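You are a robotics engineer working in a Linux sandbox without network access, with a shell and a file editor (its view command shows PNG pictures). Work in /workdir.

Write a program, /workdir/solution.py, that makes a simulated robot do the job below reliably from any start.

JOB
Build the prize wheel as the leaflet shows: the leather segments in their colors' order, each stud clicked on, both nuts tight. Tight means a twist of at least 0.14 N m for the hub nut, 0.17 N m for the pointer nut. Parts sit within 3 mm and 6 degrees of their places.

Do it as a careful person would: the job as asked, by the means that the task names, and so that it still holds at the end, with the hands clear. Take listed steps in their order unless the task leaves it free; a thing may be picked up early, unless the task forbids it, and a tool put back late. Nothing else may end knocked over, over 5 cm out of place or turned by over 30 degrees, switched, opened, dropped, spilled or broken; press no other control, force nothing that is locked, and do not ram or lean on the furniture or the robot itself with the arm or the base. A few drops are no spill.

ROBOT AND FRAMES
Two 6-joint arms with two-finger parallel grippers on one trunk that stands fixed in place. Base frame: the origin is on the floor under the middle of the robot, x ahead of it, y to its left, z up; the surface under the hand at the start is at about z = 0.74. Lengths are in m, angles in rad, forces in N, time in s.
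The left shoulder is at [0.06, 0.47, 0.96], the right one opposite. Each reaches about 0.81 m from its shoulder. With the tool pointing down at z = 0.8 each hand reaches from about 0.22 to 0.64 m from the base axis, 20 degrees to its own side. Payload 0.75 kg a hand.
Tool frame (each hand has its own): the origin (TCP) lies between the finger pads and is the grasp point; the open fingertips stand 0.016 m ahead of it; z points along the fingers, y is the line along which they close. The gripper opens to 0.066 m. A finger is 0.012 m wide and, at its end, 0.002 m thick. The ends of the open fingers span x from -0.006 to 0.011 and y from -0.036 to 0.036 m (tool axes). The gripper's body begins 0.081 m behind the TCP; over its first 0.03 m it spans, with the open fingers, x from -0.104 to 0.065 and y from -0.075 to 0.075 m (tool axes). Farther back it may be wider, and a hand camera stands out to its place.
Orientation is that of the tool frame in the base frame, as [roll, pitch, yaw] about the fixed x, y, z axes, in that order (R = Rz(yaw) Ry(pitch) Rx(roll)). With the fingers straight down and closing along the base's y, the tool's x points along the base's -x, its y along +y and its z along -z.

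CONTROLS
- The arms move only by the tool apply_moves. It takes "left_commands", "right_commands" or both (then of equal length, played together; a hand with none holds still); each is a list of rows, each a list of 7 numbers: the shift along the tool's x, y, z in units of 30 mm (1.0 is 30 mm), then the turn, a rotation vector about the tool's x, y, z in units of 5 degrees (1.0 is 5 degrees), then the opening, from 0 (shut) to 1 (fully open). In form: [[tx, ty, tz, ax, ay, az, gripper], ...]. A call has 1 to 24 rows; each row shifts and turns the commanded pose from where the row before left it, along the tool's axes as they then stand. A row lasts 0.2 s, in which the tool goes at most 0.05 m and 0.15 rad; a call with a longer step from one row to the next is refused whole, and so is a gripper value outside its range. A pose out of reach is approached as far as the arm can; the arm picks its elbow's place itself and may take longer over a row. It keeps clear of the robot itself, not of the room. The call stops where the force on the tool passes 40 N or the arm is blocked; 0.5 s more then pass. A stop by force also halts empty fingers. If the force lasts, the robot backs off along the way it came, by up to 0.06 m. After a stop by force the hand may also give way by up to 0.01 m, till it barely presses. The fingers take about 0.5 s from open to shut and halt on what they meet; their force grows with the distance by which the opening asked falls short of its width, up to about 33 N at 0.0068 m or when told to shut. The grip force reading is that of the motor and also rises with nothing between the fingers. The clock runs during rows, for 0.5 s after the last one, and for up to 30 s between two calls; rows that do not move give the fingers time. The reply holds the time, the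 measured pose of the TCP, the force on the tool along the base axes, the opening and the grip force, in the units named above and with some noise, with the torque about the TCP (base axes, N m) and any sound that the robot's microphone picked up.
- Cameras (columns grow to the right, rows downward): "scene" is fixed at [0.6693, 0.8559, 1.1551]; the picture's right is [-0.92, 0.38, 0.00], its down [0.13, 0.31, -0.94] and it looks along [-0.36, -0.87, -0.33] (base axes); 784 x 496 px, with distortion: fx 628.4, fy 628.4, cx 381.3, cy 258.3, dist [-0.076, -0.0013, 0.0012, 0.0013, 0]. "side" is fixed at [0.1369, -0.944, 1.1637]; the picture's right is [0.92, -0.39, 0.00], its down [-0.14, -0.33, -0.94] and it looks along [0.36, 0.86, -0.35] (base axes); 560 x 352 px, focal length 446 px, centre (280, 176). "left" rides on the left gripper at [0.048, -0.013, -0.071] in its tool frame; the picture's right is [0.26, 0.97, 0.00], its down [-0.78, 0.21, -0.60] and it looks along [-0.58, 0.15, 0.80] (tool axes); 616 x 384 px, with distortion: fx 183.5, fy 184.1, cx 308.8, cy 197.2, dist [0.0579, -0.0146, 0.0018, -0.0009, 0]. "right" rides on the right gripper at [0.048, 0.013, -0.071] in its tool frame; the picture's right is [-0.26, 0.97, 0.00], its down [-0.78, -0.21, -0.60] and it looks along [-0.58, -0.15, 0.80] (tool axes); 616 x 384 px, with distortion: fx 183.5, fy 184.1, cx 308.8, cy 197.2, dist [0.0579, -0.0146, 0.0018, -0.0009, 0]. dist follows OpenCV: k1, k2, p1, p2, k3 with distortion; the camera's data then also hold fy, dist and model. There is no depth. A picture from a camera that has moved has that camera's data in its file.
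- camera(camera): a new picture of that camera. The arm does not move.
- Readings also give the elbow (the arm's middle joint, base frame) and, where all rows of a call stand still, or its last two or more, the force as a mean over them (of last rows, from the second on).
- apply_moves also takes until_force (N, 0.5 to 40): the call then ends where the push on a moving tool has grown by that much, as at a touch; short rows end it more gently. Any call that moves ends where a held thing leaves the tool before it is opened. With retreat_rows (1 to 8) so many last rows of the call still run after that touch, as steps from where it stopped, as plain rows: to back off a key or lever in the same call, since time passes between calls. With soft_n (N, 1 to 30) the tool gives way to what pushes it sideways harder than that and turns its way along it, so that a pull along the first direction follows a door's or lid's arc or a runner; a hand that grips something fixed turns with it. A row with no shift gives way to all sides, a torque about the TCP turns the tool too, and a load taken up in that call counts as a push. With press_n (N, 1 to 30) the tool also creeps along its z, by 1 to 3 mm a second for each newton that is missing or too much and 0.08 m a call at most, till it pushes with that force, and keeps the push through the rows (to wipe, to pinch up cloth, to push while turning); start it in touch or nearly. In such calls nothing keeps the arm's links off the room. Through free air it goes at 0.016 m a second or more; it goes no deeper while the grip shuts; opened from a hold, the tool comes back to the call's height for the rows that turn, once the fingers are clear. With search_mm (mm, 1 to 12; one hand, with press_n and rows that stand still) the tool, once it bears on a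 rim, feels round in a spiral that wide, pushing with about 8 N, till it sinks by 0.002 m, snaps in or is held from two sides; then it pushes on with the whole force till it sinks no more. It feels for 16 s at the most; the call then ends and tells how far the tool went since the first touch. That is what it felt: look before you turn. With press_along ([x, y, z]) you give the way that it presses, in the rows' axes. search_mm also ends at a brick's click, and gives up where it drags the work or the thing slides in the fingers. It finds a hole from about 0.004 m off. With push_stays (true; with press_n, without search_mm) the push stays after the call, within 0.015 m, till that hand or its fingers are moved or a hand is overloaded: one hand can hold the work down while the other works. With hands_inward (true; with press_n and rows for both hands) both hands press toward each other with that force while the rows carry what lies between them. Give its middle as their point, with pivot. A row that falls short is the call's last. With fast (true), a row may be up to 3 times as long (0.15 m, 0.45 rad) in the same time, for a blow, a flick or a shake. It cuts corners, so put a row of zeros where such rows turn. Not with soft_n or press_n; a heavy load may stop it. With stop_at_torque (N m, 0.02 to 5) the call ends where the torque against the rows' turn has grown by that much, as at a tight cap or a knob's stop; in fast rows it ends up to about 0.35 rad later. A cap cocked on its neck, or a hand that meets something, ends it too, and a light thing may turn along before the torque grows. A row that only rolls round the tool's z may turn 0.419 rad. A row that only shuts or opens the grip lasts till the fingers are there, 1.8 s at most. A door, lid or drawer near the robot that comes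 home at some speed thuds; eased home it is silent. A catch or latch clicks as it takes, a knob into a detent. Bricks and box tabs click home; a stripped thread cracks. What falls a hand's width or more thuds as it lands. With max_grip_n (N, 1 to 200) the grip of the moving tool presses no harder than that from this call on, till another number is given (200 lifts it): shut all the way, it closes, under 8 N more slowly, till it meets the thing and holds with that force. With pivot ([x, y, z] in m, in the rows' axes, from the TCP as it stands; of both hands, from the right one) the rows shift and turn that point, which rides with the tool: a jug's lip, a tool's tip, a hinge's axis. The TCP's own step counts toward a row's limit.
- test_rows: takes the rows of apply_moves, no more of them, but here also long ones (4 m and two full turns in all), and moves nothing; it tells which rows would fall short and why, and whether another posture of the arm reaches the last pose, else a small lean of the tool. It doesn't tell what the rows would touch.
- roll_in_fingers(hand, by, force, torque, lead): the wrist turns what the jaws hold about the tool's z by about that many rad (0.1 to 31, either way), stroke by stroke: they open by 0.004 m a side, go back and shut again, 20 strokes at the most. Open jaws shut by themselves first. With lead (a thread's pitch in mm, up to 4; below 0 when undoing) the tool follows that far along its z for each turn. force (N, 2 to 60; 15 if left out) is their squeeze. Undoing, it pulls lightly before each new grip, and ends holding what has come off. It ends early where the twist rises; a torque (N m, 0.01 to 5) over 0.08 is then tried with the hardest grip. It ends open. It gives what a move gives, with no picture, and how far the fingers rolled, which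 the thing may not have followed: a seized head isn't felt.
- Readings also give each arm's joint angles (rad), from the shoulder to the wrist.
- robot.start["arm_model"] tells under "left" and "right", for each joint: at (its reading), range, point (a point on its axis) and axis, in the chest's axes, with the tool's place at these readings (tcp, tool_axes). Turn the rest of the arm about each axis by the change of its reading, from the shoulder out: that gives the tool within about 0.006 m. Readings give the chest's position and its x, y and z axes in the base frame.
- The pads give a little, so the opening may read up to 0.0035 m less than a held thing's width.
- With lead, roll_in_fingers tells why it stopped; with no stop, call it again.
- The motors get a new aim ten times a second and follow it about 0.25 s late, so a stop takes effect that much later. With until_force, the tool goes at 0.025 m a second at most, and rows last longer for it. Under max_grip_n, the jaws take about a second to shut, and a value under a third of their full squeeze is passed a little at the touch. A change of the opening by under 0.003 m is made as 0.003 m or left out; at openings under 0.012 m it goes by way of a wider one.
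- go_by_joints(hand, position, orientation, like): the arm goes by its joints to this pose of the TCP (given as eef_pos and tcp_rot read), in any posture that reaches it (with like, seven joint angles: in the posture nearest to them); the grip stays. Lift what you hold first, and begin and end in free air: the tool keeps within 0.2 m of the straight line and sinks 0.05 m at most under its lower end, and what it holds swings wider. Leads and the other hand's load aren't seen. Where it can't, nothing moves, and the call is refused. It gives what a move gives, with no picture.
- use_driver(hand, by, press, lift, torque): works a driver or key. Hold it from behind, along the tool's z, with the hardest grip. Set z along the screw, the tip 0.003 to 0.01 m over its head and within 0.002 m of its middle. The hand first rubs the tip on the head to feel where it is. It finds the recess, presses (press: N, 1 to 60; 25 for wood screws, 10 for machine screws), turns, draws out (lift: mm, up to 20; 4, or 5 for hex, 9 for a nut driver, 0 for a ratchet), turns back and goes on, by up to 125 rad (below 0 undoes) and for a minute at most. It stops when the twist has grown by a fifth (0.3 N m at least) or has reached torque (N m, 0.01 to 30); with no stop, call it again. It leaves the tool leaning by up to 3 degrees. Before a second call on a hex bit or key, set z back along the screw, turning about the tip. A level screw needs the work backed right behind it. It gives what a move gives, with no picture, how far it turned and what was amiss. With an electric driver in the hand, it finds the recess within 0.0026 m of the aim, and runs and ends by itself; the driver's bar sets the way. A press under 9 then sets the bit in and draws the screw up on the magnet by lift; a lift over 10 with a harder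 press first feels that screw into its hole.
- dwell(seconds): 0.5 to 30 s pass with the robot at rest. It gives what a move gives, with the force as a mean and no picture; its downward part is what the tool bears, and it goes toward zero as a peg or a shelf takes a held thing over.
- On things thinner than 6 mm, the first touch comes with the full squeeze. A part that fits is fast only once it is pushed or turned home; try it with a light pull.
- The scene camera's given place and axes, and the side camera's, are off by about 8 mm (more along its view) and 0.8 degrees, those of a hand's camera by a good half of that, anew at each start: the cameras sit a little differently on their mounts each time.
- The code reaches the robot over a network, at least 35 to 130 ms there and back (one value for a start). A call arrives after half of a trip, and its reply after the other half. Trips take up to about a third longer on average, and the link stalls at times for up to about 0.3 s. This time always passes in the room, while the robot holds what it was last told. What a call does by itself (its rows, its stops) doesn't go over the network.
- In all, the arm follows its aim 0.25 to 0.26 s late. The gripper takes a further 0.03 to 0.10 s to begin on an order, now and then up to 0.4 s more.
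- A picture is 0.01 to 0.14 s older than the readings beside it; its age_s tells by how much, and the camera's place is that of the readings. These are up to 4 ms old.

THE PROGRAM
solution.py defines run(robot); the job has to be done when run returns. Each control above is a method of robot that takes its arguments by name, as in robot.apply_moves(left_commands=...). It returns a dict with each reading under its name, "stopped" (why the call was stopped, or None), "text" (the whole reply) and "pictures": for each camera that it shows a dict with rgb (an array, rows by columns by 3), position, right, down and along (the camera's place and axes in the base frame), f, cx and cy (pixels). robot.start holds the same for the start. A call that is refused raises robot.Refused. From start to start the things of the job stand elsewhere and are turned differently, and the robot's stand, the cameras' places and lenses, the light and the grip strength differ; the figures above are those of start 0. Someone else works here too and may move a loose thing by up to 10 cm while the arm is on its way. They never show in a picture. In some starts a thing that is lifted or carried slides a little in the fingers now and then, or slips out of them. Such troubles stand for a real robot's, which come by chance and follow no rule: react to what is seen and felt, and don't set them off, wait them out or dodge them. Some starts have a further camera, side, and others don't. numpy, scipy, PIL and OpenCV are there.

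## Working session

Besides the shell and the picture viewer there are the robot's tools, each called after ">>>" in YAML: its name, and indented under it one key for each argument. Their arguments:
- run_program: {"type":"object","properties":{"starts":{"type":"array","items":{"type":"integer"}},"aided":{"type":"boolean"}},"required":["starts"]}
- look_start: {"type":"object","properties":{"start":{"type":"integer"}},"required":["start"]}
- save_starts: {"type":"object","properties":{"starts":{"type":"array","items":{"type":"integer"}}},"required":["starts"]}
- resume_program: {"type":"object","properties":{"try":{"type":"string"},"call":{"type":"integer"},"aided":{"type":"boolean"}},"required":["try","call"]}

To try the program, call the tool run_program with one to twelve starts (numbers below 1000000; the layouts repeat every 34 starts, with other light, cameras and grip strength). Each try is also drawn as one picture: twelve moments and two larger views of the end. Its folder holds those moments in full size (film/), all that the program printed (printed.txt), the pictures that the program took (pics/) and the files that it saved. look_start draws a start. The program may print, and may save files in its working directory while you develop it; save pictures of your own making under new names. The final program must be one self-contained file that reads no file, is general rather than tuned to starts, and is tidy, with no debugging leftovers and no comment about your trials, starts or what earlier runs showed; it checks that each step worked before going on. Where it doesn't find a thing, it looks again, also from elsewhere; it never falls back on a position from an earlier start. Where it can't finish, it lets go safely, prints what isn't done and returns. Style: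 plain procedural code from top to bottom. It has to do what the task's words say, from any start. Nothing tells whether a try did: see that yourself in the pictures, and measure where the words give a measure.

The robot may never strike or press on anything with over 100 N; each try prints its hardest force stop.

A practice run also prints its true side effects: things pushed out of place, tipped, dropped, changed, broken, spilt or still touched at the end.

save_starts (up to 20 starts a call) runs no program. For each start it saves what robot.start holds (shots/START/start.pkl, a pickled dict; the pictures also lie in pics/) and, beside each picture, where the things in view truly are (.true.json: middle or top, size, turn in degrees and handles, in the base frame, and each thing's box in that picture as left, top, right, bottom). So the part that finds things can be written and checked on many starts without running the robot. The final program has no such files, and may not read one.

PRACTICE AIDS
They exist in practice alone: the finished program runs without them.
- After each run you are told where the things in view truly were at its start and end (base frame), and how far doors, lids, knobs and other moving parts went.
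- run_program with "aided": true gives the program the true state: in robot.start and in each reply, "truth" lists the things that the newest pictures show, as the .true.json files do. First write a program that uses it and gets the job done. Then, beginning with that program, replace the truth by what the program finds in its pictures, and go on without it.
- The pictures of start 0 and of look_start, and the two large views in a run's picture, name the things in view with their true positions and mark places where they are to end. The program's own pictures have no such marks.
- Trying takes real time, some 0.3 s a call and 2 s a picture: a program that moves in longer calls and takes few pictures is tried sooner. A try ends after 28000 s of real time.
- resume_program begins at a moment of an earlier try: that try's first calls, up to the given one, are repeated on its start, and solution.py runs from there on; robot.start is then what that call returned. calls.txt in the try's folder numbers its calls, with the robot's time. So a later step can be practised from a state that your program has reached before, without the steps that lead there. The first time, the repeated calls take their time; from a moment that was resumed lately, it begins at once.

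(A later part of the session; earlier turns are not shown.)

```bash
cd /workdir && cat src/g_plan.py
```

```text
# ---------------------------------------------------------------- choosing grips and places

# Where the pads take each kind of part (mm), and the tool's yaws that fit it (degrees; None for any).
GRIPS = {'plinth': ((0, 0, 36), None), 'bush': ((0, 0, 8), None), 'disc': ((0, 0, 22), None),
         'segment': ((-3.3, 0, 7), (90, 270)), 'stud': ((0, 0, 6.5), None), 'cover': ((0, 0, 8), None),
         'hub nut': ((0, 0, 12), None), 'post': ((0, 0, 36), (0, 90, 180, 270)), 'arrow': ((10, 0, 6.2), (0, 180)),
         'pointer nut': ((0, 0, 10.5), None)}
FINGERTIP = BLADE[:2] * [MM, 0, MM]
EASY_SPAN = 0.55
PRESS_OPENING = 4 * MM


def skin(shape, spacing):
    """Points along all edges of a shape."""
    return np.vstack([np.linspace(*ends, int(norm(ends[1] - ends[0]) / spacing) + 2) for ends in shape.ends])


BARE_FINGER, BARE_BODY = solid([BLADE, KNUCKLE, FINGER_ROOT]), solid([BODY])
FINGER_SKIN, BODY_SKIN = skin(BARE_FINGER, 4 * MM), skin(BARE_BODY, 10 * MM)
MAT_CORE = solid([prism(mirrored([(163, 418), (-163, 418)]), 0, 8)])


def distance_to(shape, frame, points):
    """How near points come to a shape, up to 2 cm."""
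    points, nearest = carry(inverse(frame), points), 0.02
    for hull in shape.hulls:
        near = points[norm(points - hull.middle) < hull.radius + 0.02]
        if len(near):
            nearest = min(nearest, (near @ hull.planes[:, :3].T + hull.planes[:, 3]).max(1).min())
    return nearest


def leaflet_distance(points):
    """How near points come to the room of the leaflet, which leans back behind the mat."""
    offset = points - place(world.things['mat'])[:3, 3]
    front = MAT_SIZE[0] / 2 + 0.3 * offset[:, 2] - offset[:, 0]
    return np.maximum(front, abs(offset[:, 1]) - 0.25).min()


def room(tool, opening, skip=None):
    """The least distance of the gripper from things. Table and mat, which may be touched, count as smaller."""
    pieces = [(BARE_FINGER, frame, FINGER_SKIN) for frame in finger_frames(tool, opening)]
    pieces.append((BARE_BODY, tool, BODY_SKIN))
    points = np.vstack([carry(frame, spots) for _, frame, spots in pieces])
    nearest = min(points[:, 2].min() - TABLE + 4 * MM, leaflet_distance(points))
    for thing in world.things.values():
        frame = place(thing)
        if thing.kind == 'mat':
            distance = distance_to(MAT_CORE, frame, points)
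            nearest = min(nearest, max(distance, 1.5 * MM + distance / 4))
        elif thing is not skip and norm((frame - tool)[:2, 3]) < thing.shape.radius + 0.22:
            corners = carry(frame, thing.shape.points)
            nearest = min(nearest, distance_to(thing.shape, frame, points),
                          *(distance_to(shape, piece, corners) for shape, piece, _ in pieces))
    return nearest


def crowding(tool, opening, skip=None, turn=0.0):
    """How cramped the gripper is, with the wheel turned by an angle; infinite if it touches."""
    disc = world.things['disc']
    present, disc.local = disc.local, turned(disc.local, turn)
    free = room(tool, opening, skip)
    disc.local = present
    return np.inf if free < 1 * MM else np.interp(free / MM, (1, 2, 5), (3.5, 1.2, 0))


def strain(hand, tool):
    """How awkward a pose is for the arm; infinite if it or the way up from it is out of reach."""
    joints = joints_at(hand, tool)
    if (joints < JOINT_RANGE[0]).any() or (joints > JOINT_RANGE[1] - 0.1).any() or joints[5] < JOINT_RANGE[0, 5] + 0.1:
        return np.inf
    if not reachable(hand, raised(tool, 0.03), 0.1):
        return np.inf
    return 0.1 * joints[5] ** 2 + 0.5 * joints[3] ** 2 + 3 * max(0, 0.95 - joints[2])


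def option(frame, cost=0.0, turn=0.0):
    """A pose to choose, with its cost and the turn of the wheel that it needs."""
    return Record(frame=frame, cost=cost, turn=turn)


def cheapest(hand, options, opening, skip, limit):
    """The tool pose with the lowest cost under a limit, counting strain and crowding."""
    best = None
    rated = [option(choice.frame, choice.cost + strain(hand, choice.frame), choice.turn)
             for choice in options if choice.cost < limit]
    for choice in sorted(rated, key=lambda choice: choice.cost):
        if choice.cost >= limit:
            break
        choice.cost += crowding(choice.frame, opening, skip, choice.turn)
        if choice.cost < limit:
            best, limit = choice, choice.cost
    return best


def pads_at(point, axes, floor, aside=0.0):
    """The tool with its pads at or beside a point, or as much higher as keeps its tips off a floor."""
    point = point + aside * axes[:, 0]
    tips = (FINGERTIP - PAD) @ axes[2] + point[2]
    return pose(point - axes @ PAD + max(0, floor + 2 * MM - tips.min()) * Z, axes)


def tips_on(point, axes):
    """The tool with its fingertips resting on a point."""
    return pose(point - axes @ FINGERTIP.mean(0) + np.ptp(FINGERTIP @ axes[2]) / 2 * Z, axes)


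def approach_opening(thing):
    return min(thing.shape.width + 14 * MM, FULL_OPENING)


def release_opening(thing):
    return thing.shape.width + 8 * MM


def leeway(thing):
    """How far off its middle a part may be gripped, to keep clear of what is next to it."""
    return (0, -2 * MM, 2 * MM) if thing.kind == 'stud' else (0,)


def plan_move(thing, places, most_tilt=45, keep_turn=False):
    """The best hand and grip with which an upright thing gets to one of some places, or None."""
    along_mat = heading((inverse(place(thing)) @ place(world.things['mat']))[:3, 0]) / DEG
    point, yaws = np.array(GRIPS[thing.kind][0]) * MM, GRIPS[thing.kind][1] or along_mat + np.arange(0, 360, 18)
    groups = [[yaw] for yaw in yaws] if keep_turn or thing.shape.symmetry == 1 else [yaws]
    tilts = sorted(range(-most_tilt, most_tilt + 1, 5), key=abs)
    best, limit = None, np.inf
    for tilt, hand, group, aside in itertools.product(tilts, world.hands.values(), groups, leeway(thing)):
        grips = [pads_at(point, tool_axes(yaw * DEG, tilt * DEG), 0, aside) for yaw in group]
        starts = [option(place(thing) @ grip, max(tilt / 15, -tilt / 20) + 0.5 * bool(aside)) for grip in grips]
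        start = cheapest(hand, starts, approach_opening(thing), None, limit)
        if start:
            ends = [option(end.frame @ grip, start.cost + end.cost, end.turn) for end in places for grip in grips]
            end = cheapest(hand, ends, release_opening(thing), thing, limit)
            if end:
                grip, limit = inverse(place(thing)) @ start.frame, end.cost
                best = Record(hand=hand, grip=grip, target=end.frame @ inverse(grip), turn=end.turn, cost=end.cost,
                              tilt=tilt)
    return best


def clearance(skip):
    """A function that tells how far points on the table are from things."""
    free = np.ones((400, 250), np.uint8)
    for thing in world.things.values():
        if thing.kind != 'mat' and thing not in skip:
            cells = (carry(place(thing), thing.shape.points)[:, :2] + [0, 0.8]) / CELL
            cv2.fillConvexPoly(free, cv2.convexHull(cells.round().astype(np.int32)), 0)
    distances = cv2.distanceTransform(free, cv2.DIST_L2, 5) * CELL

    def at(points):
        cells = np.clip((points[..., :2] + [0, 0.8]) / CELL, 0, [249, 399]).round().astype(int)
        return distances[cells[..., 1], cells[..., 0]]
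    return at


def free_places(thing, receiver, giver):
    """Places on the mat where one hand can leave a thing upright for another."""
    radius = norm((thing.shape.points - thing.shape.middle)[:, :2]).max()
    points = np.array([(x, y, MAT) for x in np.arange(0.28, 0.62, 0.01) for y in np.arange(-0.5, 0.5, 0.01)])
    free = clearance([thing])(points) - radius
    costs = ((0.04 - free).clip(0) / 0.02 + (span(receiver, points) - EASY_SPAN).clip(0) / 0.01
             + (span(giver, points) - EASY_SPAN).clip(0) / 0.05 + norm(points - place(thing)[:3, 3]) / 0.5
             + ~on_mat(points, radius + 0.025) * 0.5)
    costs[(free < 8 * MM) | ~on_mat(points, min(radius + 0.01, 0.04))] = np.inf
    places = []
    while len(places) < 5 and costs.min() < np.inf:
        places.append((points[costs.argmin()], costs.min()))
        costs[norm(points - places[-1][0]) < 0.035] = np.inf
    yaws = np.arange(0, 360, 30) * DEG if thing.shape.symmetry in (1, 4) else [0.0]
    return [option(rested(thing.shape, spin(yaw * Z), point), cost) for point, cost in places for yaw in yaws]


def plan_righting(thing):
    """A grip and a place with which a tumbled part gets upright, or else onto its side in the open; or None."""
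    frame = place(thing)
    point = carry(frame, np.array(GRIPS[thing.kind][0]) * MM)
    hand, floor = nearest_hand(point), carry(frame, thing.shape.points)[:, 2].min()
    lines = [frame[:3, :3] @ spin(yaw * DEG * Z) @ Y for yaw in GRIPS[thing.kind][1] or range(0, 360, 10)]
    flattest = min(abs(across[2]) for across in lines)
    yaws = {round(heading(across) / DEG - 90) for across in lines if abs(across[2]) < flattest + 0.03}
    if thing.kind == 'stud' and abs(frame[2, 2]) < 0.3:
        yaws |= {round(heading(frame[:3, 2]) / DEG + side) for side in (-90, 90)}
    spots = {tuple(end.frame[:2, 3]): end for end in free_places(thing, hand, hand)}.values()
    choices = []
    for yaw, aside, first, last in itertools.product(yaws, leeway(thing), range(-45, 46, 5), range(-45, 46, 5)):
        tool = pads_at(point, tool_axes(yaw * DEG, first * DEG), floor, aside)
        left = np.arccos(np.clip(tool_axes(0, last * DEG)[2] @ tool[:3, :3].T @ frame[:3, 2], -1, 1)) / DEG
        if left < 27 or 65 < left < 110:
            cost = max(0, left - 12) / 6 if left < 27 else 9 + max(0, left - 88) / 5
            choices.append((cost + (first ** 2 + last ** 2) / 1500 + 0.5 * bool(aside), (yaw, aside, first), last, tool))
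    best, limit, starts = None, np.inf, {}
    for cost, key, last, tool in sorted(choices, key=lambda choice: choice[0]):
        if key not in starts:
            starts[key] = cheapest(hand, [option(tool)], approach_opening(thing), None, limit - cost)
        if starts[key]:
            grip = inverse(frame) @ tool
            ends = [option(set_on_floor(thing, grip, pose(end.frame[:3, 3], tool_axes(way * DEG, last * DEG))),
                           cost + starts[key].cost + end.cost)
                    for end in spots for way in range(0, 360, 30) if cost + end.cost < limit]
            for end in ends:
                top = (end.frame @ inverse(grip))[:3, 2]
                end.cost += (top[2] < 0.5) * (1 + np.cos(heading(top) - outward(hand, end.frame[:3, 3])))
            end = cheapest(hand, ends, release_opening(thing), thing, limit)
            if end:
                best, limit = Record(hand=hand, grip=grip, target=end.frame @ inverse(grip), cost=end.cost), end.cost
    return best


def set_on_floor(thing, grip, tool):
    """The tool raised or lowered until its tips or the thing in its grip meet the floor."""
    points = np.vstack([carry(tool @ inverse(grip), thing.shape.points), carry(tool, FINGERTIP)])
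    return raised(tool, floor_height(tool[:3, 3]) - points[:, 2].min())


def plan_dial(turn):
    """The hand and the poses with which shut fingertips turn the wheel by an angle, or None."""
    disc, best, limit = world.things['disc'], None, np.inf
    shares = np.linspace(0, 1, 2 * int(abs(turn) / 0.25) + 3)
    segments = [thing.local[:3, 3] for thing in world.things.values()
                if thing.kind == 'segment' and thing.parent is disc]
    for tilt, hand, sector, side in itertools.product(range(0, 40, 8), world.hands.values(), range(6), (17, -17)):
        point = spin((60 * sector + side) * DEG * Z) @ [0.078, 0, 7.8 * MM]
        point[2] += 14 * MM * any(norm(point - segment) < 0.035 for segment in segments)
        points = [carry(turned(place(disc), share * turn), point) for share in shares]
        way = outward(hand, points[len(points) // 2])
        tools = [tips_on(point, tool_axes(way, tilt * DEG)) for point in points]
        cost = tilt / 15 + max(strain(hand, tool) for tool in tools) + hand.name.startswith('l') * 0.1
        for share, tool in zip(shares, tools):
            if cost < limit:
                cost += crowding(raised(tool, 6 * MM), 0, None, share * turn) / len(tools)
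        if cost < limit:
            best, limit = Record(hand=hand, tools=tools, opening=0), cost
    return best


def plan_press(stud):
    """The hand, its pose and the turn of the wheel with which the fingertips bear on a stud, or None."""
    disc, best = world.things['disc'], None
    for hand in world.hands.values():
        options = []
        for turn, tilt, twist in itertools.product(np.arange(-150, 181, 30) * DEG, range(0, 21, 4), (0, -90, 90)):
            top = carry(turned(place(disc), turn) @ stud.local, stud.shape.height * Z)
            axes = tool_axes(outward(hand, top) + twist * DEG, tilt * DEG, outward(hand, top))
            options.append(option(tips_on(top, axes), tilt / 10 + (3 + abs(turn)) * bool(turn), turn))
        choice = cheapest(hand, options, PRESS_OPENING, stud, best.cost if best else np.inf)
        if choice:
            best, choice.hand = choice, hand
    return best


def plan_slide(thing):
    """The hand and the poses with which two fingertips slide a flat part to where it is easier to grip, or None."""
    frame, free = place(thing), clearance([thing])
    top = carry(frame, np.array([*GRIPS[thing.kind][0][:2], 0]) * MM + thing.shape.height * Z)
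    hand, outline = nearest_hand(top), skin(thing.shape, 0.01)
    way, least = outward(hand, top), min(free(carry(frame, outline)).min(), 6 * MM)
    grips = [pads_at(np.array(GRIPS[thing.kind][0]) * MM, tool_axes(yaw * DEG, tilt * DEG), 0)
             for yaw in GRIPS[thing.kind][1] or [0, 60, 120] for tilt in (-30, -15, 0, 15, 30)]

    def trouble(frame):
        wrists = np.array([carry(frame @ grip, -LINKS[2] * Z) for grip in grips])
        return max(span(hand, wrists).min(), 0.5) - 2 * min(free(carry(frame, outline)).min(), 0.015)

    choices = []
    for length, bearing, turn in itertools.product((0, 0.02, 0.04, 0.07), range(0, 360, 30), (-35, -20, 0, 20, 35)):
        moves = [pose(top + share * length * spin(bearing * DEG * Z)[:, 0], spin(share * turn * DEG * Z)) @ pose(-top)
                 for share in np.linspace(0, 1, 6)]
        swept = np.array([carry(move @ frame, outline) for move in moves])
        climbs = (on_mat(swept) & (swept[..., 2] < MAT - 3 * MM)).sum(1)
        if free(swept).min() >= least and climbs.max() <= climbs[0] + 2 and in_work_area(swept[-1]).all():
            if on_mat(carry(moves[-1], top), 0.01) or not on_mat(top):
                choices.append((trouble(moves[-1] @ frame) + 0.05 * length, turn, moves))
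    for cost, turn, moves in sorted(choices, key=lambda choice: choice[0])[:40]:
        for tilt in range(0, 50, 5):
            tools = [move @ tips_on(top, tool_axes(way - turn * DEG / 2, tilt * DEG)) for move in moves]
            if cost < trouble(frame) and all(strain(hand, tool) + crowding(tool, 0.014, thing) < 4 for tool in tools):
                return Record(hand=hand, tools=tools, opening=0.014)
    return None


def plan_drag(handle, rate):
    """A move of the plinth by a handle on its spindle. rate tells the cost of places for spindle and pointer pin."""
    plinth = world.things['plinth']
    frame = place(plinth)
    free = clearance([thing for thing in world.things.values() if thing.mounted or thing is plinth])
    outline = carry(frame, skin(solid([plinth.shape.hulls[0].points / MM]), 0.01))
    corners = carry(frame, plinth.shape.hulls[0].points)
    shifts = np.array([(x, y, 0) for x in np.arange(-0.2, 0.1, 0.01) for y in np.arange(-0.3, 0.3, 0.01)] + [0 * Z])
    costs = rate(frame[:3, 3] + shifts, carry(frame, POINTER_PIN * X) + shifts) + norm(shifts) / 0.3
    for shift in shifts[np.argsort(costs)[:np.count_nonzero(costs < costs[-1] - 0.3)]]:
        if (on_mat(corners + shift, -0.01) >= on_mat(corners, -0.01)).all() and all(
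                free(outline + share * shift).min() >= min(free(outline).min() - CELL, 0.01 + 0.1 * norm(share * shift))
                for share in np.linspace(0.1, 1, 10)):
            plan = plan_move(handle, [option(pose(shift) @ place(handle))], 35, keep_turn=True)
            if plan:
                plan.shift = shift
                return plan
    return None
```

```bash
cd /workdir && cat src/h_handling.py
```

```text
# ---------------------------------------------------------------- keeping track of the parts

def middle(thing):
    return carry(place(thing), thing.shape.middle)


def unsettle(thing, amount):
    """Allows for a thing having moved by some millimetres in the ways that are open to it."""
    if thing.parent in world.hands.values():
        loosen(thing, amount * np.array([MM, 0.1 * MM, MM, 0.003, 0.03, 0.003]), place(thing.parent) @ pose(PAD))
    elif thing.mounted:
        loosen(thing, amount * MM / PIN_CIRCLE * np.r_[0, 0, 0, 0, 0, thing.kind == 'disc'])
        unsettle(thing.parent, amount / 2)
    else:
        loosen(thing, amount * np.array([MM, MM, 0.05 * MM, 0.001, 0.001, 0.3 * MM / thing.shape.radius]),
               pose(middle(thing)))


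def look(hand, *things):
    """Takes a picture and fits things in it. Each thing's `seen` tells whether the picture bore it out."""
    view = snap(hand)
    for thing in things:
        thing.seen = track(view, thing)
        if thing.seen is False and thing.kind != 'mat':
            unsettle(thing, 5)
            thing.seen = track(view, thing)
    log('look', *('%s%s%.0f' % (t.name[:4].strip() + t.name[5:6] * (t.kind == 'stud'), {True: '+', False: '-', None: '?'}[t.seen], t.score * 100) for t in things))
    return view


def wheel():
    """The big parts that show where the wheel stands."""
    return [thing for thing in map(world.things.get, ('plinth', 'disc', *SEGMENTS, 'cover'))
            if thing and (thing.mounted or thing.kind == 'plinth')]


def vantage(hand, point, distance, twist=0.0):
    """A free pose of the tool that points at a spot from about that far."""
    way = outward(hand, point)
    choices = itertools.product((0, 0.02, 0.04, 0.07, 0.1, 0.15, 0.2), range(0, 50, 8))
    for extra, tilt in sorted(choices, key=lambda choice: choice[0] + choice[1] * MM):
        tool = pose(point, tool_axes(way + twist, tilt * DEG, way)) @ pose([0.02, 0, -distance - extra])
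        if strain(hand, tool) < np.inf and room(tool, FULL_OPENING) > 0.012:
            return tool
    raise Trouble('there is no place to look from')


def views_of(point, distance, twists):
    hand = nearest_hand(point)
    hand.grip, views = 1.0, []
    for twist in twists:
        travel(hand, vantage(hand, point, distance, twist * DEG))
        views.append(look(hand, world.things['mat']))
    return views


def examine(name, point):
    """Looks closely at whether and how a part lies at a point."""
    kind = PARTS[name][0]
    point = np.r_[point[:2], floor_height(point) + 8 * MM]
    if kind in CIRCLES:
        return match_part(name, views_of(point, 0.035, (-110, 0, 110)), point)
    return find_part(name, views_of(point, 0.035 + SHAPES[kind].radius, (-60, 60)), True, (point, 0.04))


def likely_places(name, views):
    if PARTS[name][0] in CIRCLES:
        return round_spots(views, PARTS[name][0], [world.things.get(name)])[:2]
    return [middle(world.things[name])] if find_part(name, views, True) else []


def locate(name):
    """Makes sure of where and how a loose part lies, looking ever wider for it."""
    thing = world.things.get(name)
    if thing and thing.sure:
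        return thing
    last_seen = [np.r_[middle(thing)[:2], MAT]] if thing else []
    for wider in range(4):
        if wider == 0:
            points = last_seen
        elif wider == 1:
            points = last_seen and likely_places(name, views_of(last_seen[0], 0.13, (-110, 0, 110)))
        else:
            points = likely_places(name, survey(-80 * (wider == 2)))
        if any(examine(name, point) for point in points):
            thing = world.things[name]
            log('located', name, middle(thing), 'lean %.0f' % (lean(place(thing)) / DEG), truth_near(thing))
            thing.sure = True
            return thing
        log('not found', name, wider)
    raise Trouble(f'the {name} is not to be found')


# ---------------------------------------------------------------- picking and placing

def over(hand, tool, height):
    """A pose above another, drawn back along the fingers as far as the arm's reach demands."""
    ways = [raised(backed(tool, share * height), (1 - share) * height) for share in np.linspace(0, 1, 5)]
    return next((way for way in ways if reachable(hand, way, 0.1)), ways[-1])


def same_turn(frame, like):
    """A round part's pose, turned about its axis to resemble another."""
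    between = inverse(frame) @ like
    return turned(frame, np.arctan2(between[1, 0] - between[0, 1], between[0, 0] + between[1, 1]))


def grips(hand, thing):
    """Whether the shut fingers stand as far apart as a thing is wide."""
    return abs(hand.opening + 1.2 * MM - thing.shape.width) < 3.5 * MM


def grasp(thing, plan):
    """Shuts the fingers on a thing."""
    hand, first = plan.hand, place(thing)
    hand.grip = approach_opening(thing) / FULL_OPENING

    def goal():
        return (place(thing) if thing.shape.symmetry else same_turn(place(thing), first)) @ plan.grip

    travel(hand, over(hand, goal(), 0.06))
    look(hand, thing, world.things['mat'])
    if thing.seen is False:
        thing.sure = False
        raise Trouble(f'the {thing.name} is not where it was')
    glide(hand, over(hand, goal(), 0.024))
    look(hand, thing)
    if thing.seen is False or room(goal(), approach_opening(thing)) < -1 * MM or not reachable(hand, goal(), 0.1):
        thing.sure = thing.seen
        raise Trouble(f'the {thing.name} cannot be gripped as planned')
    above = over(hand, goal(), 0.02)
    poise(hand, above, goal(), 0.9 * MM)
    creep(hand, (goal() - above)[:3, 3] + (above - place(hand))[2, 3] * Z)
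    log('grasp', thing.name, mmdeg(gap(goal(), place(hand))))
    set_grip(hand, 0)
    if not grips(hand, thing):
        log('opening', hand.opening)
        thing.sure = False
        raise Trouble(f'the fingers missed the {thing.name}')


def take(thing, plan):
    """Grips a thing and lifts it."""
    hand = plan.hand
    grasp(thing, plan)
    hang(thing, hand)
    hand.held, thing.mounted = thing, False
    loosen(thing, np.r_[1 * MM, 1.5 * MM, 0.5 * MM, 0.02, 0.02, 0.04], place(hand) @ pose(PAD))
    glide(hand, over(hand, place(hand), 0.03))
    look(hand, thing)
    log('held', hand.opening, mmdeg(gap(inverse(plan.grip), thing.local)))
    check_hold(hand)


def check_hold(hand):
    if not grips(hand, hand.held):
        raise Trouble(f'the {hand.held.name} has slipped')


def open_and_back_off(hand, thing):
    relax(hand)
    set_grip(hand, release_opening(thing))
    glide(hand, over(hand, place(hand), 0.04))


def put_down(hand, target):
    """Leaves the held thing on the mat."""
    thing = hand.held

    def goal():
        frame = target if lean(target) > 5 * DEG or thing.shape.symmetry else same_turn(target, place(thing))
        return set_on_floor(thing, inverse(thing.local), frame @ inverse(thing.local))

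    travel(hand, over(hand, set_on_floor(thing, inverse(thing.local), target @ inverse(thing.local)), 0.025))
    unsettle(thing, 1)
    look(hand, thing, world.things['mat'])
    check_hold(hand)
    glide(hand, raised(goal(), 3 * MM))
    glide(hand, goal(), force=-1.5 * Z)
    log('put down', mmdeg(gap(goal(), place(hand))))
    hang(thing, None)
    hand.held = None
    open_and_back_off(hand, thing)
    if lean(place(thing)) < 50 * DEG:
        upright = rested(thing.shape, same_turn(np.eye(4), place(thing))[:3, :3], middle(thing))
        put_thing(thing.name, thing.kind, upright, np.diag(np.square([2 * MM, 2 * MM, 0.3 * MM, 0.003, 0.003, 0.05])))
        look(hand, thing)
    thing.sure = lean(target) < 5 * DEG and thing.seen


def stroke(thing, plan, push):
    """Moves a thing by pressing the fingertips on its top."""
    hand, before = plan.hand, place(thing)
    hand.grip = plan.opening / FULL_OPENING
    travel(hand, over(hand, plan.tools[0], 0.035))
    look(hand, thing)
    if thing.seen is False and not thing.mounted:
        thing.sure = False
        raise Trouble(f'the {thing.name} is not where it was')
    tools = [place(thing) @ inverse(before) @ tool for tool in plan.tools]
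    glide(hand, raised(tools[0], 5 * MM))
    glide(hand, tools[0], force=-push * Z)
    start = place(hand)
    follow(hand, [joints_at(hand, tool) for tool in tools[1:] + tools[-1:]], force=-push * Z)
    log('stroke', mmdeg(gap(tools[0], start)), mmdeg(gap(tools[-1], place(hand))))
    end = place(hand)
    relax(hand)
    glide(hand, over(hand, place(hand), 0.04))
    return start, end


def wheel_turn():
    return heading(world.things['disc'].local[:3, 0])


def turn_wheel(goal, tolerance):
    """Dials the wheel to an angle on the plinth."""
    disc = world.things['disc']
    for _ in range(8):
        rest = wrap(goal - wheel_turn())
        log('wheel', rest / DEG)
        if abs(rest) < tolerance:
            return
        step = rest / np.ceil(abs(rest) / (75 * DEG))
        plan = plan_dial(step) or plan_dial(step / 2)
        if plan is None:
            raise Trouble('the wheel is out of reach')
        tips = [carry(inverse(place(disc)) @ tool, FINGERTIP.mean(0)) for tool in stroke(disc, plan, 3.5)]
        disc.local = turned(disc.local, wrap(heading(tips[1]) - heading(tips[0])))
        unsettle(disc, 3 + 5 * abs(step))
        before = wheel_turn()
        look(plan.hand, *wheel())
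        log('dial error', wrap(wheel_turn() - before) / DEG, truth_line(['disc']))
    raise Trouble('the wheel does not turn as it should')


def slide(thing):
    plan = plan_slide(thing) if thing.kind in ('segment', 'arrow') else None
    if plan is None:
        thing.sure = False
        raise Trouble(f'the {thing.name} is out of reach')
    start, end = stroke(thing, plan, 5)
    thing.local = end @ inverse(start) @ thing.local
    thing.sure = False


def drag_plinth(handle, rate):
    """Slides the plinth over the mat for as long as that improves its place."""
    plinth = world.things['plinth']
    for _ in range(3):
        plan = plan_drag(handle, rate)
        if plan is None:
            return
        hand = plan.hand
        log('DRAG', hand.name, plan.tilt, plan.shift)
        grasp(handle, plan)
        start, lag = place(hand), 0
        goal = pose(plan.shift) @ start
        for _ in range(4):
            path = np.array(line(hand, place(hand), goal, 0.008)) + lag
            follow(hand, [*path, path[-1]], force=2.5 * plan.shift / norm(plan.shift) - 2 * Z)
            log('dragged', (place(hand) - start)[:3, 3], force(hand))
            lag += joints_at(hand, goal) - hand.joints
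            if norm((goal - place(hand))[:2, 3]) < 6 * MM:
                break
        relax(hand)
        plinth.local = pose((carry(place(hand), PAD) - carry(start, PAD)) * [1, 1, 0]) @ plinth.local
        loosen(plinth, [3 * MM, 3 * MM, 0, 0, 0, 0.03 + 0.6 * norm(plan.shift)])
        unsettle(world.things['disc'], 5)
        open_and_back_off(hand, handle)
        travel(hand, vantage(hand, place(plinth)[:3, 3] + 0.06 * Z, 0.11, 0.0))
        look(hand, plinth, world.things['disc'], world.things['mat'])
        log('plinth', place(plinth)[:3, 3], heading(place(plinth)[:3, 0]) / DEG, truth_line(['plinth', 'disc']))
```

```bash
cd /workdir && cat src/i_job.py; cat full.py; cat hooks.py; cat build.sh
```

```text
# ---------------------------------------------------------------- the steps of the leaflet

# For each kind of part: what it sits on, its seat there, and how high over the seat it meets the pin's tip and
# can last be held up by missing the pin (mm).
SEATS = {'bush': ('plinth', (0, 0, 19.6), 66, 60), 'disc': ('plinth', (0, 0, 35.8), 50, 44),
         'segment': ('disc', (66.3, 0, 7.8), 22.2, 22.2), 'stud': ('disc', (66.3, 0, 21.8), 8.2, 8.2),
         'cover': ('plinth', (0, 0, 60), 25.5, 9.7), 'hub nut': ('plinth', (0, 0, 78.4), 7.1, 7.1),
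         'post': ('plinth', (125.4, 0, 19.6), 76.4, 67.7), 'arrow': ('plinth', (125.4, 0, 79.6), 16.4, 7.7),
         'pointer nut': ('plinth', (125.4, 0, 89.6), 6.4, 6.4)}
NUT_TWISTS = {'hub nut': 0.14, 'pointer nut': 0.17}
PITCH, WRIST_END = 1 * MM, 2.6


def mounted(kind):
    return [thing for thing in world.things.values() if thing.kind == kind and thing.mounted]


def open_seats(name):
    """The poses on its base that a part may take."""
    kind = PARTS[name][0]
    seat = pose(np.array(SEATS[kind][1]) * MM)
    ring = [turned(np.eye(4), -k * 60 * DEG) @ seat for k in range(6)]
    if kind == 'segment' and name != SEGMENTS[0]:
        first = world.things[SEGMENTS[0]].local
        return [ring[(round(-heading(first[:3, 3]) / (60 * DEG)) + SEGMENTS.index(name)) % 6]]
    if kind in ('segment', 'stud'):
        return [seat for seat in ring if all(norm((seat - other.local)[:2, 3]) > 0.02 for other in mounted(kind))]
    return [turned(seat, np.pi if kind == 'arrow' else 0)]


def seat_options(name):
    """Where a part's seats are, or can be brought by turning the wheel."""
    base = world.things[SEATS[PARTS[name][0]][0]]
    options = [option(place(base) @ seat) for seat in open_seats(name)]
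    for turn in np.arange(-180, 180, 15) * DEG if base.kind == 'disc' else ():
        options += [option(turned(place(base), turn) @ seat, 0.8 + 0.4 * abs(turn), turn) for seat in open_seats(name)
                    if 0 < abs(turn) < (61 if len(open_seats(name)) > 3 else 181) * DEG]
    return options


def fetch(name):
    """Gets a part into a hand with a grip that suits a seat: it is righted, slid or handed on as needed."""
    kind, handed_on, turns = PARTS[name][0], False, 0
    for _ in range(10):
        thing = locate(name)
        if lean(place(thing)) > 30 * DEG:
            plan = plan_righting(thing)
            if plan is None:
                thing.sure = False
                raise Trouble(f'the {name} cannot be set upright')
            log('RIGHT', name, plan.hand.name, plan.cost, lean(plan.target) / DEG)
            take(thing, plan)
            put_down(plan.hand, plan.target)
            thing.sure = False
            continue
        options = seat_options(name)
        plan = plan_move(thing, options, 0 if kind in NUT_TWISTS else 60 if kind == 'disc' else 45)
        if plan and turns and plan.turn:
            plan = plan_move(thing, [choice for choice in options if not choice.turn]) or plan
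        log('PLAN', name, plan and (plan.hand.name, plan.tilt, round(plan.turn / DEG), round(plan.cost, 2)))
        if plan is None or plan.cost > 4 and not handed_on and kind != 'disc':
            receiver = nearest_hand(place(world.things['plinth'])[:3, 3] if SEATS[kind][0] == 'disc'
                                    else options[0].frame[:3, 3])
            if span(receiver, middle(thing)) > EASY_SPAN + 0.01:
                relay = plan_move(thing, free_places(thing, receiver, nearest_hand(middle(thing))))
                if relay and (plan is None or span(receiver, options[0].frame[:3, 3]) < 0.6):
                    log('RELAY', name, relay.hand.name, relay.tilt, relay.cost, relay.target[:3, 3])
                    take(thing, relay)
                    put_down(relay.hand, relay.target)
                    handed_on = True
                    continue
        if plan is None:
            slide(thing)
        elif plan.turn:
            turn_wheel(wheel_turn() + plan.turn, 7 * DEG)
            turns += 1
        else:
            take(thing, plan)
            return plan
    raise Trouble(f'the {name} cannot be picked up')


def stir(hand, tool, radius, push, twist=0.0):
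    """Rubs the held part round a level spiral while bearing down."""
    point, path = carry(tool, PAD), []
    for step, size in enumerate(np.r_[np.linspace(0.4, 1, 12), 0]):
        shift = size * radius * spin(step * 60 * DEG * Z)[:, 0]
        path.append(joints_at(hand, pose(point + shift, spin(size * twist * np.sin(step) * Z)) @ pose(-point) @ tool))
    follow(hand, path, force=-push * Z)


def wind(hand, axis, end, step=0.12, **options):
    """Turns the tool about an upright axis until its wrist stands at an angle, counted clockwise."""
    start, angle = place(hand), end - hand.side * hand.joints[5]
    turns = np.linspace(0, angle, int(abs(angle) / step) + 2)[1:]
    return follow(hand, [joints_at(hand, pose(axis, spin(-turn * Z)) @ pose(-axis) @ start) for turn in turns],
                  **options)


def catch_thread(hand, axis):
    """Gives the held nut its first turn. Tells whether it then withstands a light pull."""
    wind(hand, axis, WRIST_END, force=-3 * Z)
    low = place(hand)
    follow(hand, [hand.joints] * 2, force=3 * Z)
    log('pull', (place(hand) - low)[2, 3] * 1e3, force(hand))
    if (place(hand) - low)[2, 3] < 1.5 * MM:
        return True
    glide(hand, raised(low, 0.012))
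    wind(hand, axis, -WRIST_END)
    return False


def next_aim(misses):
    """The likeliest place of a pin, given the places at which its part was held up."""
    spots = np.dstack(np.meshgrid(*[np.arange(-14, 15) * 0.25 * MM] * 2)).reshape(-1, 2)
    odds = np.exp(-0.5 * np.square(norm(spots) / (1.3 * MM)))
    for miss in misses:
        odds *= 1 - 0.75 * np.exp(-0.5 * np.square(norm(spots - miss) / (0.7 * MM)))
    return spots[odds.argmax()]


def thread_on(hand, target):
    """Lowers the held part over its pin. Gives its seat on the base."""
    thing, clicks = hand.held, world.clicks
    base, (tip, entry) = world.things[SEATS[thing.kind][0]], np.array(SEATS[thing.kind][2:]) * MM
    seat = min(open_seats(thing.name), key=lambda seat: norm((place(base) @ seat - target)[:3, 3]))
    twist = 4 * DEG if thing.kind in ('post', 'arrow') else 0.0
    if thing.kind in NUT_TWISTS:
        target = turned(target, WRIST_END + hand.side * joints_at(hand, target @ inverse(thing.local))[5])

    def home():
        frame = same_turn(place(base) @ seat, target)
        if thing.shape.symmetry in (1, 4):
            turn = heading((inverse(place(base) @ seat) @ frame)[:3, 0])
            frame = turned(frame, -wrap(turn, 2 * np.pi / thing.shape.symmetry))
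        return frame

    def goal(height, aside=(0, 0)):
        return pose([*aside, height]) @ home() @ inverse(thing.local)

    def offset():
        return (place(thing) - home())[:3, 3]

    def inspect(doubt):
        unsettle(thing, doubt)
        unsettle(base, doubt)
        look(hand, thing, *wheel())
        check_hold(hand)

    def aim(aside):
        for attempt in range(3):
            if not reachable(hand, goal(0), 0.15) or lean(place(thing) @ inverse(home())) > 25 * DEG:
                raise Trouble(f'the {thing.name} has slid in the fingers')
            poise(hand, goal(tip + 4.5 * MM, aside), goal(entry - 4.5 * MM, aside), 0.6 * MM)
            if attempt < 2:
                inspect(0.7 / (1 + 2 * attempt))
            if norm(offset()[:2] - aside) < 0.7 * MM and lean(place(thing) @ inverse(home())) < 2 * DEG:
                return

    def enters():
        creep(hand, (entry - 4.5 * MM - offset()[2]) * Z)
        log('touch', off())
        misses.append(offset()[:2])
        if thing.kind in NUT_TWISTS:
            return catch_thread(hand, place(thing)[:3, 3])
        for radius in (1.5 * MM, 3 * MM) if base.kind == 'plinth' else ():
            if offset()[2] > entry - 2.5 * MM:
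                stir(hand, goal(entry - 2 * MM, misses[-1]), radius, 3, twist)
                log('stir', off(), force(hand))
        if offset()[2] < entry - 2.5 * MM:
            creep(hand, min(0, entry - 9 * MM - offset()[2]) * Z)
            log('bear', off())
        return offset()[2] < entry - min(6.5 * MM, 0.55 * entry)

    def goes_home():
        for push in (2, 4, 7):
            glide(hand, goal(0), 0.008, force=-push * Z)
            log('lower', off(), force(hand))
            if offset()[2] > 2 * MM:
                stir(hand, goal(max(0, offset()[2] - 0.005)), 1.5 * MM, push, twist / 2)
                log('stir', off(), force(hand))
            if offset()[2] < 2 * MM:
                break
        inspect(1.5)
        log('check', off())
        return world.clicks > clicks or norm(offset()) < 4 * MM and lean(place(thing) @ inverse(home())) < 9 * DEG

    off = lambda: np.r_[(place(thing) - home())[:3, 3] * 1e3, spin_vector((place(thing) @ inverse(home()))[:3, :3]) / DEG].round(1)
    travel(hand, over(hand, goal(tip), 0.03))
    inspect(1.5)
    misses = []
    while len(misses) < 12:
        aim(next_aim(misses))
        log('ready', off())
        if enters() and (thing.kind in NUT_TWISTS or goes_home()):
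            return seat
        glide(hand, raised(place(hand), tip + 6 * MM - offset()[2]), 0.006, learn=0)
    raise Trouble(f'the {thing.name} does not find its pin')


def twist_reading(hand):
    """The torque against a clockwise turn, with the wrist's friction in it."""
    return hand.reply[hand.name + '_wrist_torque'][2]


def regrip(hand, nut, wrist, squeeze):
    """Lets go of a nut on its thread, winds the wrist to an angle and grips anew. Gives the wrist's friction."""
    relax(hand)
    set_grip(hand, approach_opening(nut))
    wind(hand, place(nut)[:3, 3], wrist)
    friction = -twist_reading(hand)
    unsettle(world.things['plinth'], 0.7)
    look(hand, *wheel(), nut)
    axes = tool_axes(heading(-place(hand)[:3, 0]))
    goal = pads_at(carry(place(nut), np.array(GRIPS[nut.kind][0]) * MM), axes, 0)
    poise(hand, goal, raised(goal, -5 * MM), 0.8 * MM)
    set_grip(hand, 0, squeeze)
    log('regrip', (nut.local[:3, 3] * 1e3).round(1), mmdeg(gap(goal, place(hand))), hand.opening, hand.reply[hand.name + '_grasp_force'], friction)
    if not grips(hand, nut):
        nut.mounted = nut.sure = nut.seen is not False
        raise Trouble(f'the fingers missed the {nut.name}')
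    return friction


def tighten(hand, nut, friction):
    """Turns a seated nut on in small steps, but not so far that it rolls out of the pads. Gives the twist it took."""
    twists, wanted, start = [0.0], NUT_TWISTS[nut.name], hand.side * hand.joints[5]
    for step in range(1, 21):
        wind(hand, place(nut)[:3, 3], start + 0.03 * step, learn=0)
        twists.append(twist_reading(hand) - friction)
        smooth = np.convolve(twists, [0.5, 0.5], 'valid')
        loaded = np.maximum.accumulate(smooth) > 0.7 * wanted
        if smooth[-1] > 1.7 * wanted or loaded.sum() > 8 or step > 7 and smooth[-4:].max() < 0.5 * wanted:
            break
    log('tighten', np.round(twists, 2), hand.side * hand.joints[5] - start, hand.opening)
    return smooth.max()


def screw_down(hand, nut):
    """Runs a nut down its thread stroke by stroke with a light grip, and tightens it with the hardest."""
    seat, wanted, frictions, twists = open_seats(nut.name)[0], NUT_TWISTS[nut.name], [], []
    for _ in range(16):
        if twists:
            wrist = hand.side * hand.joints[5]
        else:
            frictions.append(regrip(hand, nut, -WRIST_END, 13))
            stopped = wind(hand, place(nut)[:3, 3], WRIST_END, learn=0, stop_at_torque=0.06)
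            turns, wrist = (hand.side * hand.joints[5] + WRIST_END) / (2 * np.pi), -0.8
            nut.local = raised(nut.local, -min(turns * PITCH, (nut.local - seat)[2, 3]))
            loosen(nut, [0, 0, 0.4 * MM, 0, 0, 0])
            log('stroke', stopped, '%.2f' % turns, nut.local[2, 3], twist_reading(hand), force(hand), hand.opening)
            if not stopped and (nut.local - seat)[2, 3] > 0.2 * MM:
                continue
        regrip(hand, nut, min(wrist, 1.5), 200)
        twist = tighten(hand, nut, np.median(frictions))
        if twists or twist > 0.7 * wanted:
            twists.append(twist)
        if twist > 1.7 * wanted or len(twists) > 2 and max(twists) > 1.2 * wanted:
            return
        if len(twists) > 4:
            twists = []
    raise Trouble(f'the {nut.name} does not get tight')


def click_on(stud):
    """Presses a stud home with the fingertips, ever harder till it is heard to click."""
    for _ in range(5):
        plan = plan_press(stud)
        if plan is None:
            break
        log('PRESS', stud.name, plan.hand.name, plan.turn / DEG, plan.cost)
        if plan.turn:
            turn_wheel(wheel_turn() + plan.turn, 10 * DEG)
            continue
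        hand, before, clicks = plan.hand, place(stud), world.clicks
        hand.grip = PRESS_OPENING / FULL_OPENING
        travel(hand, over(hand, plan.frame, 0.03))
        unsettle(world.things['disc'], 1)
        look(hand, *wheel(), stud)
        tool = pose((place(stud) - before)[:3, 3]) @ plan.frame
        poise(hand, raised(tool, 5 * MM), tool, 0.7 * MM)
        for push in (3, 12, 17, 22, 27):
            if world.clicks == clicks:
                follow(hand, [joints_at(hand, tool)] * 2, force=-push * Z)
                log('push', push, mmdeg(gap(tool, place(hand))), force(hand))
        follow(hand, [hand.joints], force=-2 * Z)
        glide(hand, over(hand, place(hand), 0.03))
        if world.clicks > clicks:
            stud.clicked = True
            return
    raise Trouble(f'the {stud.name} was not heard to click')


def leave_seated(hand, seat):
    """Lets go of the held part on its seat and checks that it stays there."""
    thing, hand.held = hand.held, None
    base = world.things[SEATS[thing.kind][0]]
    hang(thing, base)
    open_and_back_off(hand, thing)
    thing.local = same_turn(seat, thing.local)
    forget(thing, [1 * MM, 1 * MM, 2 * MM, 0.02, 0.02, 0.05])
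    thing.mounted = True
    unsettle(world.things['disc'], 3 * world.things['disc'].mounted)
    look(hand, *dict.fromkeys(wheel() + [thing]))
    log('LEFT', thing.name, mmdeg(gap(same_turn(seat, thing.local), thing.local)), truth_near(thing))
    thing.local = same_turn(seat, thing.local)
    forget(thing, [0.3 * MM, 0.3 * MM, 0.3 * MM, 0.003, 0.003, 0.02])


def recover():
    """Frees both hands after a mishap."""
    for hand in world.hands.values():
        thing = hand.held
        if thing and grips(hand, thing):
            relax(hand)
            glide(hand, aloft(hand, place(hand)), 0.01)
            places = free_places(thing, hand, hand)
            tools = [option(turned(end.frame, k * 30 * DEG) @ inverse(thing.local), end.cost)
                     for end in places for k in range(12)]
            end = cheapest(hand, tools, release_opening(thing), thing, np.inf)
            if end:
                put_down(hand, end.frame @ thing.local)
        if hand.held:
            hang(thing, None)
            hand.held, thing.sure = None, False
        if hand.grip == 0:
            set_grip(hand, min(hand.opening + 0.01, FULL_OPENING))


def finish(hand, seat):
    thing = hand.held
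    if thing.kind in NUT_TWISTS:
        mark(thing.name + '_on')
        hang(thing, world.things['plinth'])
        thing.local = raised(same_turn(seat, thing.local), (thing.local - seat)[2, 3])
        forget(thing, [0.3 * MM, 0.3 * MM, 1 * MM, 0.003, 0.003, 0.02])
        hand.held, thing.mounted = None, True
        screw_down(hand, thing)
        hand.held = thing
    leave_seated(hand, seat)


def mount(name):
    for _ in range(5):
        try:
            plan = fetch(name)
            mark(name + '_held')
            clicks = world.clicks
            finish(plan.hand, thread_on(plan.hand, plan.target))
            world.things[name].clicked = world.clicks > clicks
            mark(name)
            return
        except Trouble as trouble:
            log('TROUBLE', trouble)
            recover()
    raise Trouble(f'the {name} could not be mounted')


def near_both_arms(spindle, _):
    return sum((span(hand, spindle) - limit).clip(0) / 0.02 for hand, limit in zip(world.hands.values(), (0.66, 0.62)))


def under_right_arm(spindle, pin):
    right = world.hands['right']
    handover = np.array([0.35, 0, MAT])
    return ((span(right, spindle) - EASY_SPAN + 0.01).clip(0) + (span(right, pin) - EASY_SPAN + 0.005).clip(0)
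            + (0.15 - norm(spindle - handover)).clip(0) / 2 + (0.08 - norm(pin - handover)).clip(0) / 2) / 0.01
def experiment(robot):
    begin_estimate(robot.start); begin_motion(robot)
    study(survey()); T = world.things
    log('missing', [n for n in PARTS if n not in T], [h.mat_tone for h in world.hands.values()])
    for name in PARTS:
        if name not in T: locate(name)
    mark('survey')
    if span(world.hands['left'], place(T['plinth'])[:3, 3]) > 0.7: drag_plinth(T['plinth'], near_both_arms)
    for name in ('bush', 'disc') + SEGMENTS + STUDS: mount(name)
    drag_plinth(T['disc'], under_right_arm); mark('dragged')
    for name in STUDS:
        if not T[name].clicked:
            try: click_on(T[name])
            except Trouble as t: log('TROUBLE', t)
    mark('clicked')
    mount('cover')
    turn_wheel(-heading(T['red'].local[:3, 3]), 2 * DEG); mark('aligned')
    for name in ('hub nut', 'post', 'arrow', 'pointer nut'): mount(name)
    turn_wheel(-heading(T['red'].local[:3, 3]), 3 * DEG)
    for h in world.hands.values(): park(h)
    log('DONE'); print('DONE')


# ================= development hooks
import os, sys, pickle, types, time as _time, traceback
np.set_printoptions(precision=3, suppress=True, linewidth=200)
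cv2.setNumThreads(1)
_m = types.ModuleType('rec'); _m.Record = Record; Record.__module__ = 'rec'; sys.modules['rec'] = _m
D = Record(calls=0, pics=0, truth={}, t=0.0, t0=_time.time(), f=None)
def log(*a):
    D.f.write('[%d %.0f] ' % (D.calls, D.t) + ' '.join(str(x) for x in a) + '\n'); D.f.flush()
class _P(pickle.Pickler):
    def persistent_id(self, o):
        if isinstance(o, Proxy): return 'robot'
        if isinstance(o, Record) and hasattr(o, 'hulls'):
            return next((k for k, s in SHAPES.items() if s is o), None)
        if isinstance(o, dict) and 'text' in o and 'stopped' in o: return 'none'
class _U(pickle.Unpickler):
    def persistent_load(self, k): return D.robot if k == 'robot' else SHAPES.get(k)
def save_state(name, extra=None):
    with open(name, 'wb') as f: _P(f).dump((vars(world), extra, D.calls))
def load_state(name):
    w, extra, D.base = _U(open(name, 'rb')).load(); vars(world).clear(); vars(world).update(w); return extra
class Proxy:
    def __init__(self, r): self.r = r; self.start = r.start; self.Refused = r.Refused
    def __getattr__(self, n):
        def f(**k):
            r = getattr(self.r, n)(**k); D.calls += 1; D.t = r.get('time', D.t)
            if r.get('truth'): D.truth = r['truth']
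            if n == 'camera': D.picture = r['pictures'][k['camera']]
            elif n != 'test_rows':
                odd = [l for l in r['text'].split('\n') if not l.startswith(('time', 'left_', 'right_', 'chest', 'left joints', 'right joints'))]
                if odd or r['stopped']: log('   REPLY', n, {a: b for a, b in k.items() if 'commands' not in a and a != 'press_along'}, odd)
            return r
        return f
_snap = snap
def snap(hand):
    v = _snap(hand); D.pics += 1
    save_state('snap%03d.pkl' % D.pics, (hand.name, D.picture, D.truth)); return v
_drive = drive; D.drives = []
def drive(hand, path, **o):
    before = hand.command.copy(), hand.joints.copy(); ok = _drive(hand, path, **o)
    D.drives.append((D.calls, hand.name, np.r_[force(hand), hand.reply[hand.name + '_wrist_torque']], hand.held and hand.held.kind, before, np.array(path), hand.joints.copy(), hand.slack.copy())); return ok
def force(hand): return np.array(hand.reply[hand.name + '_ft_force'])
def mmdeg(g): return (g * np.r_[[1e3] * 3, [1 / DEG] * 3]).round(1)
def mark(name):
    save_state('st_%s.pkl' % name); log('STATE', name, 'call', D.calls)
def truth_line(names=None):
    out = []
    for t in D.truth:
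        w = t['name'].split(); n = w[0] if 'segment' in w else w[-1]
        if names is None or n in names: out.append('%s %s y%d t%d z%s' % (n, t['centre'], t['yaw'], t['tilt'], t['foot_top_z'][0]))
    return '; '.join(out)
def truth_near(thing):
    c = [(norm(middle(thing) - t['centre']), t) for t in D.truth if thing.name.split()[0] in t['name'].split() or thing.name == 'plinth']
    if not c: return 'T:none'
    d, t = min(c, key=lambda x: x[0])
    return 'T:far' if d > 0.03 else 'T:%s y%d t%d z%s' % (((t['centre'] - middle(thing)) * 1e3).round(0), t['yaw'], t['tilt'], t['foot_top_z'])
_run = globals().get('run')
def run(robot):
    D.robot = Proxy(robot); D.f = open('log.txt', 'w')
    try:
        experiment(D.robot)
    except Exception:
        log(traceback.format_exc()); print(traceback.format_exc()[-120:])
    pickle.dump(D.drives, open('drives.pkl', 'wb')); save_state('st_end.pkl')
    log('END', D.pics, 'pics', '%.0f s real' % (_time.time() - D.t0)); print('calls', D.calls, 'pics', D.pics, 'real %.0f' % (_time.time() - D.t0))
#!/bin/sh
cd /workdir; cat src/*.py hooks.py ${1:-exp.py} > solution.py; python3 -c "import ast;ast.parse(open('solution.py').read())"
```

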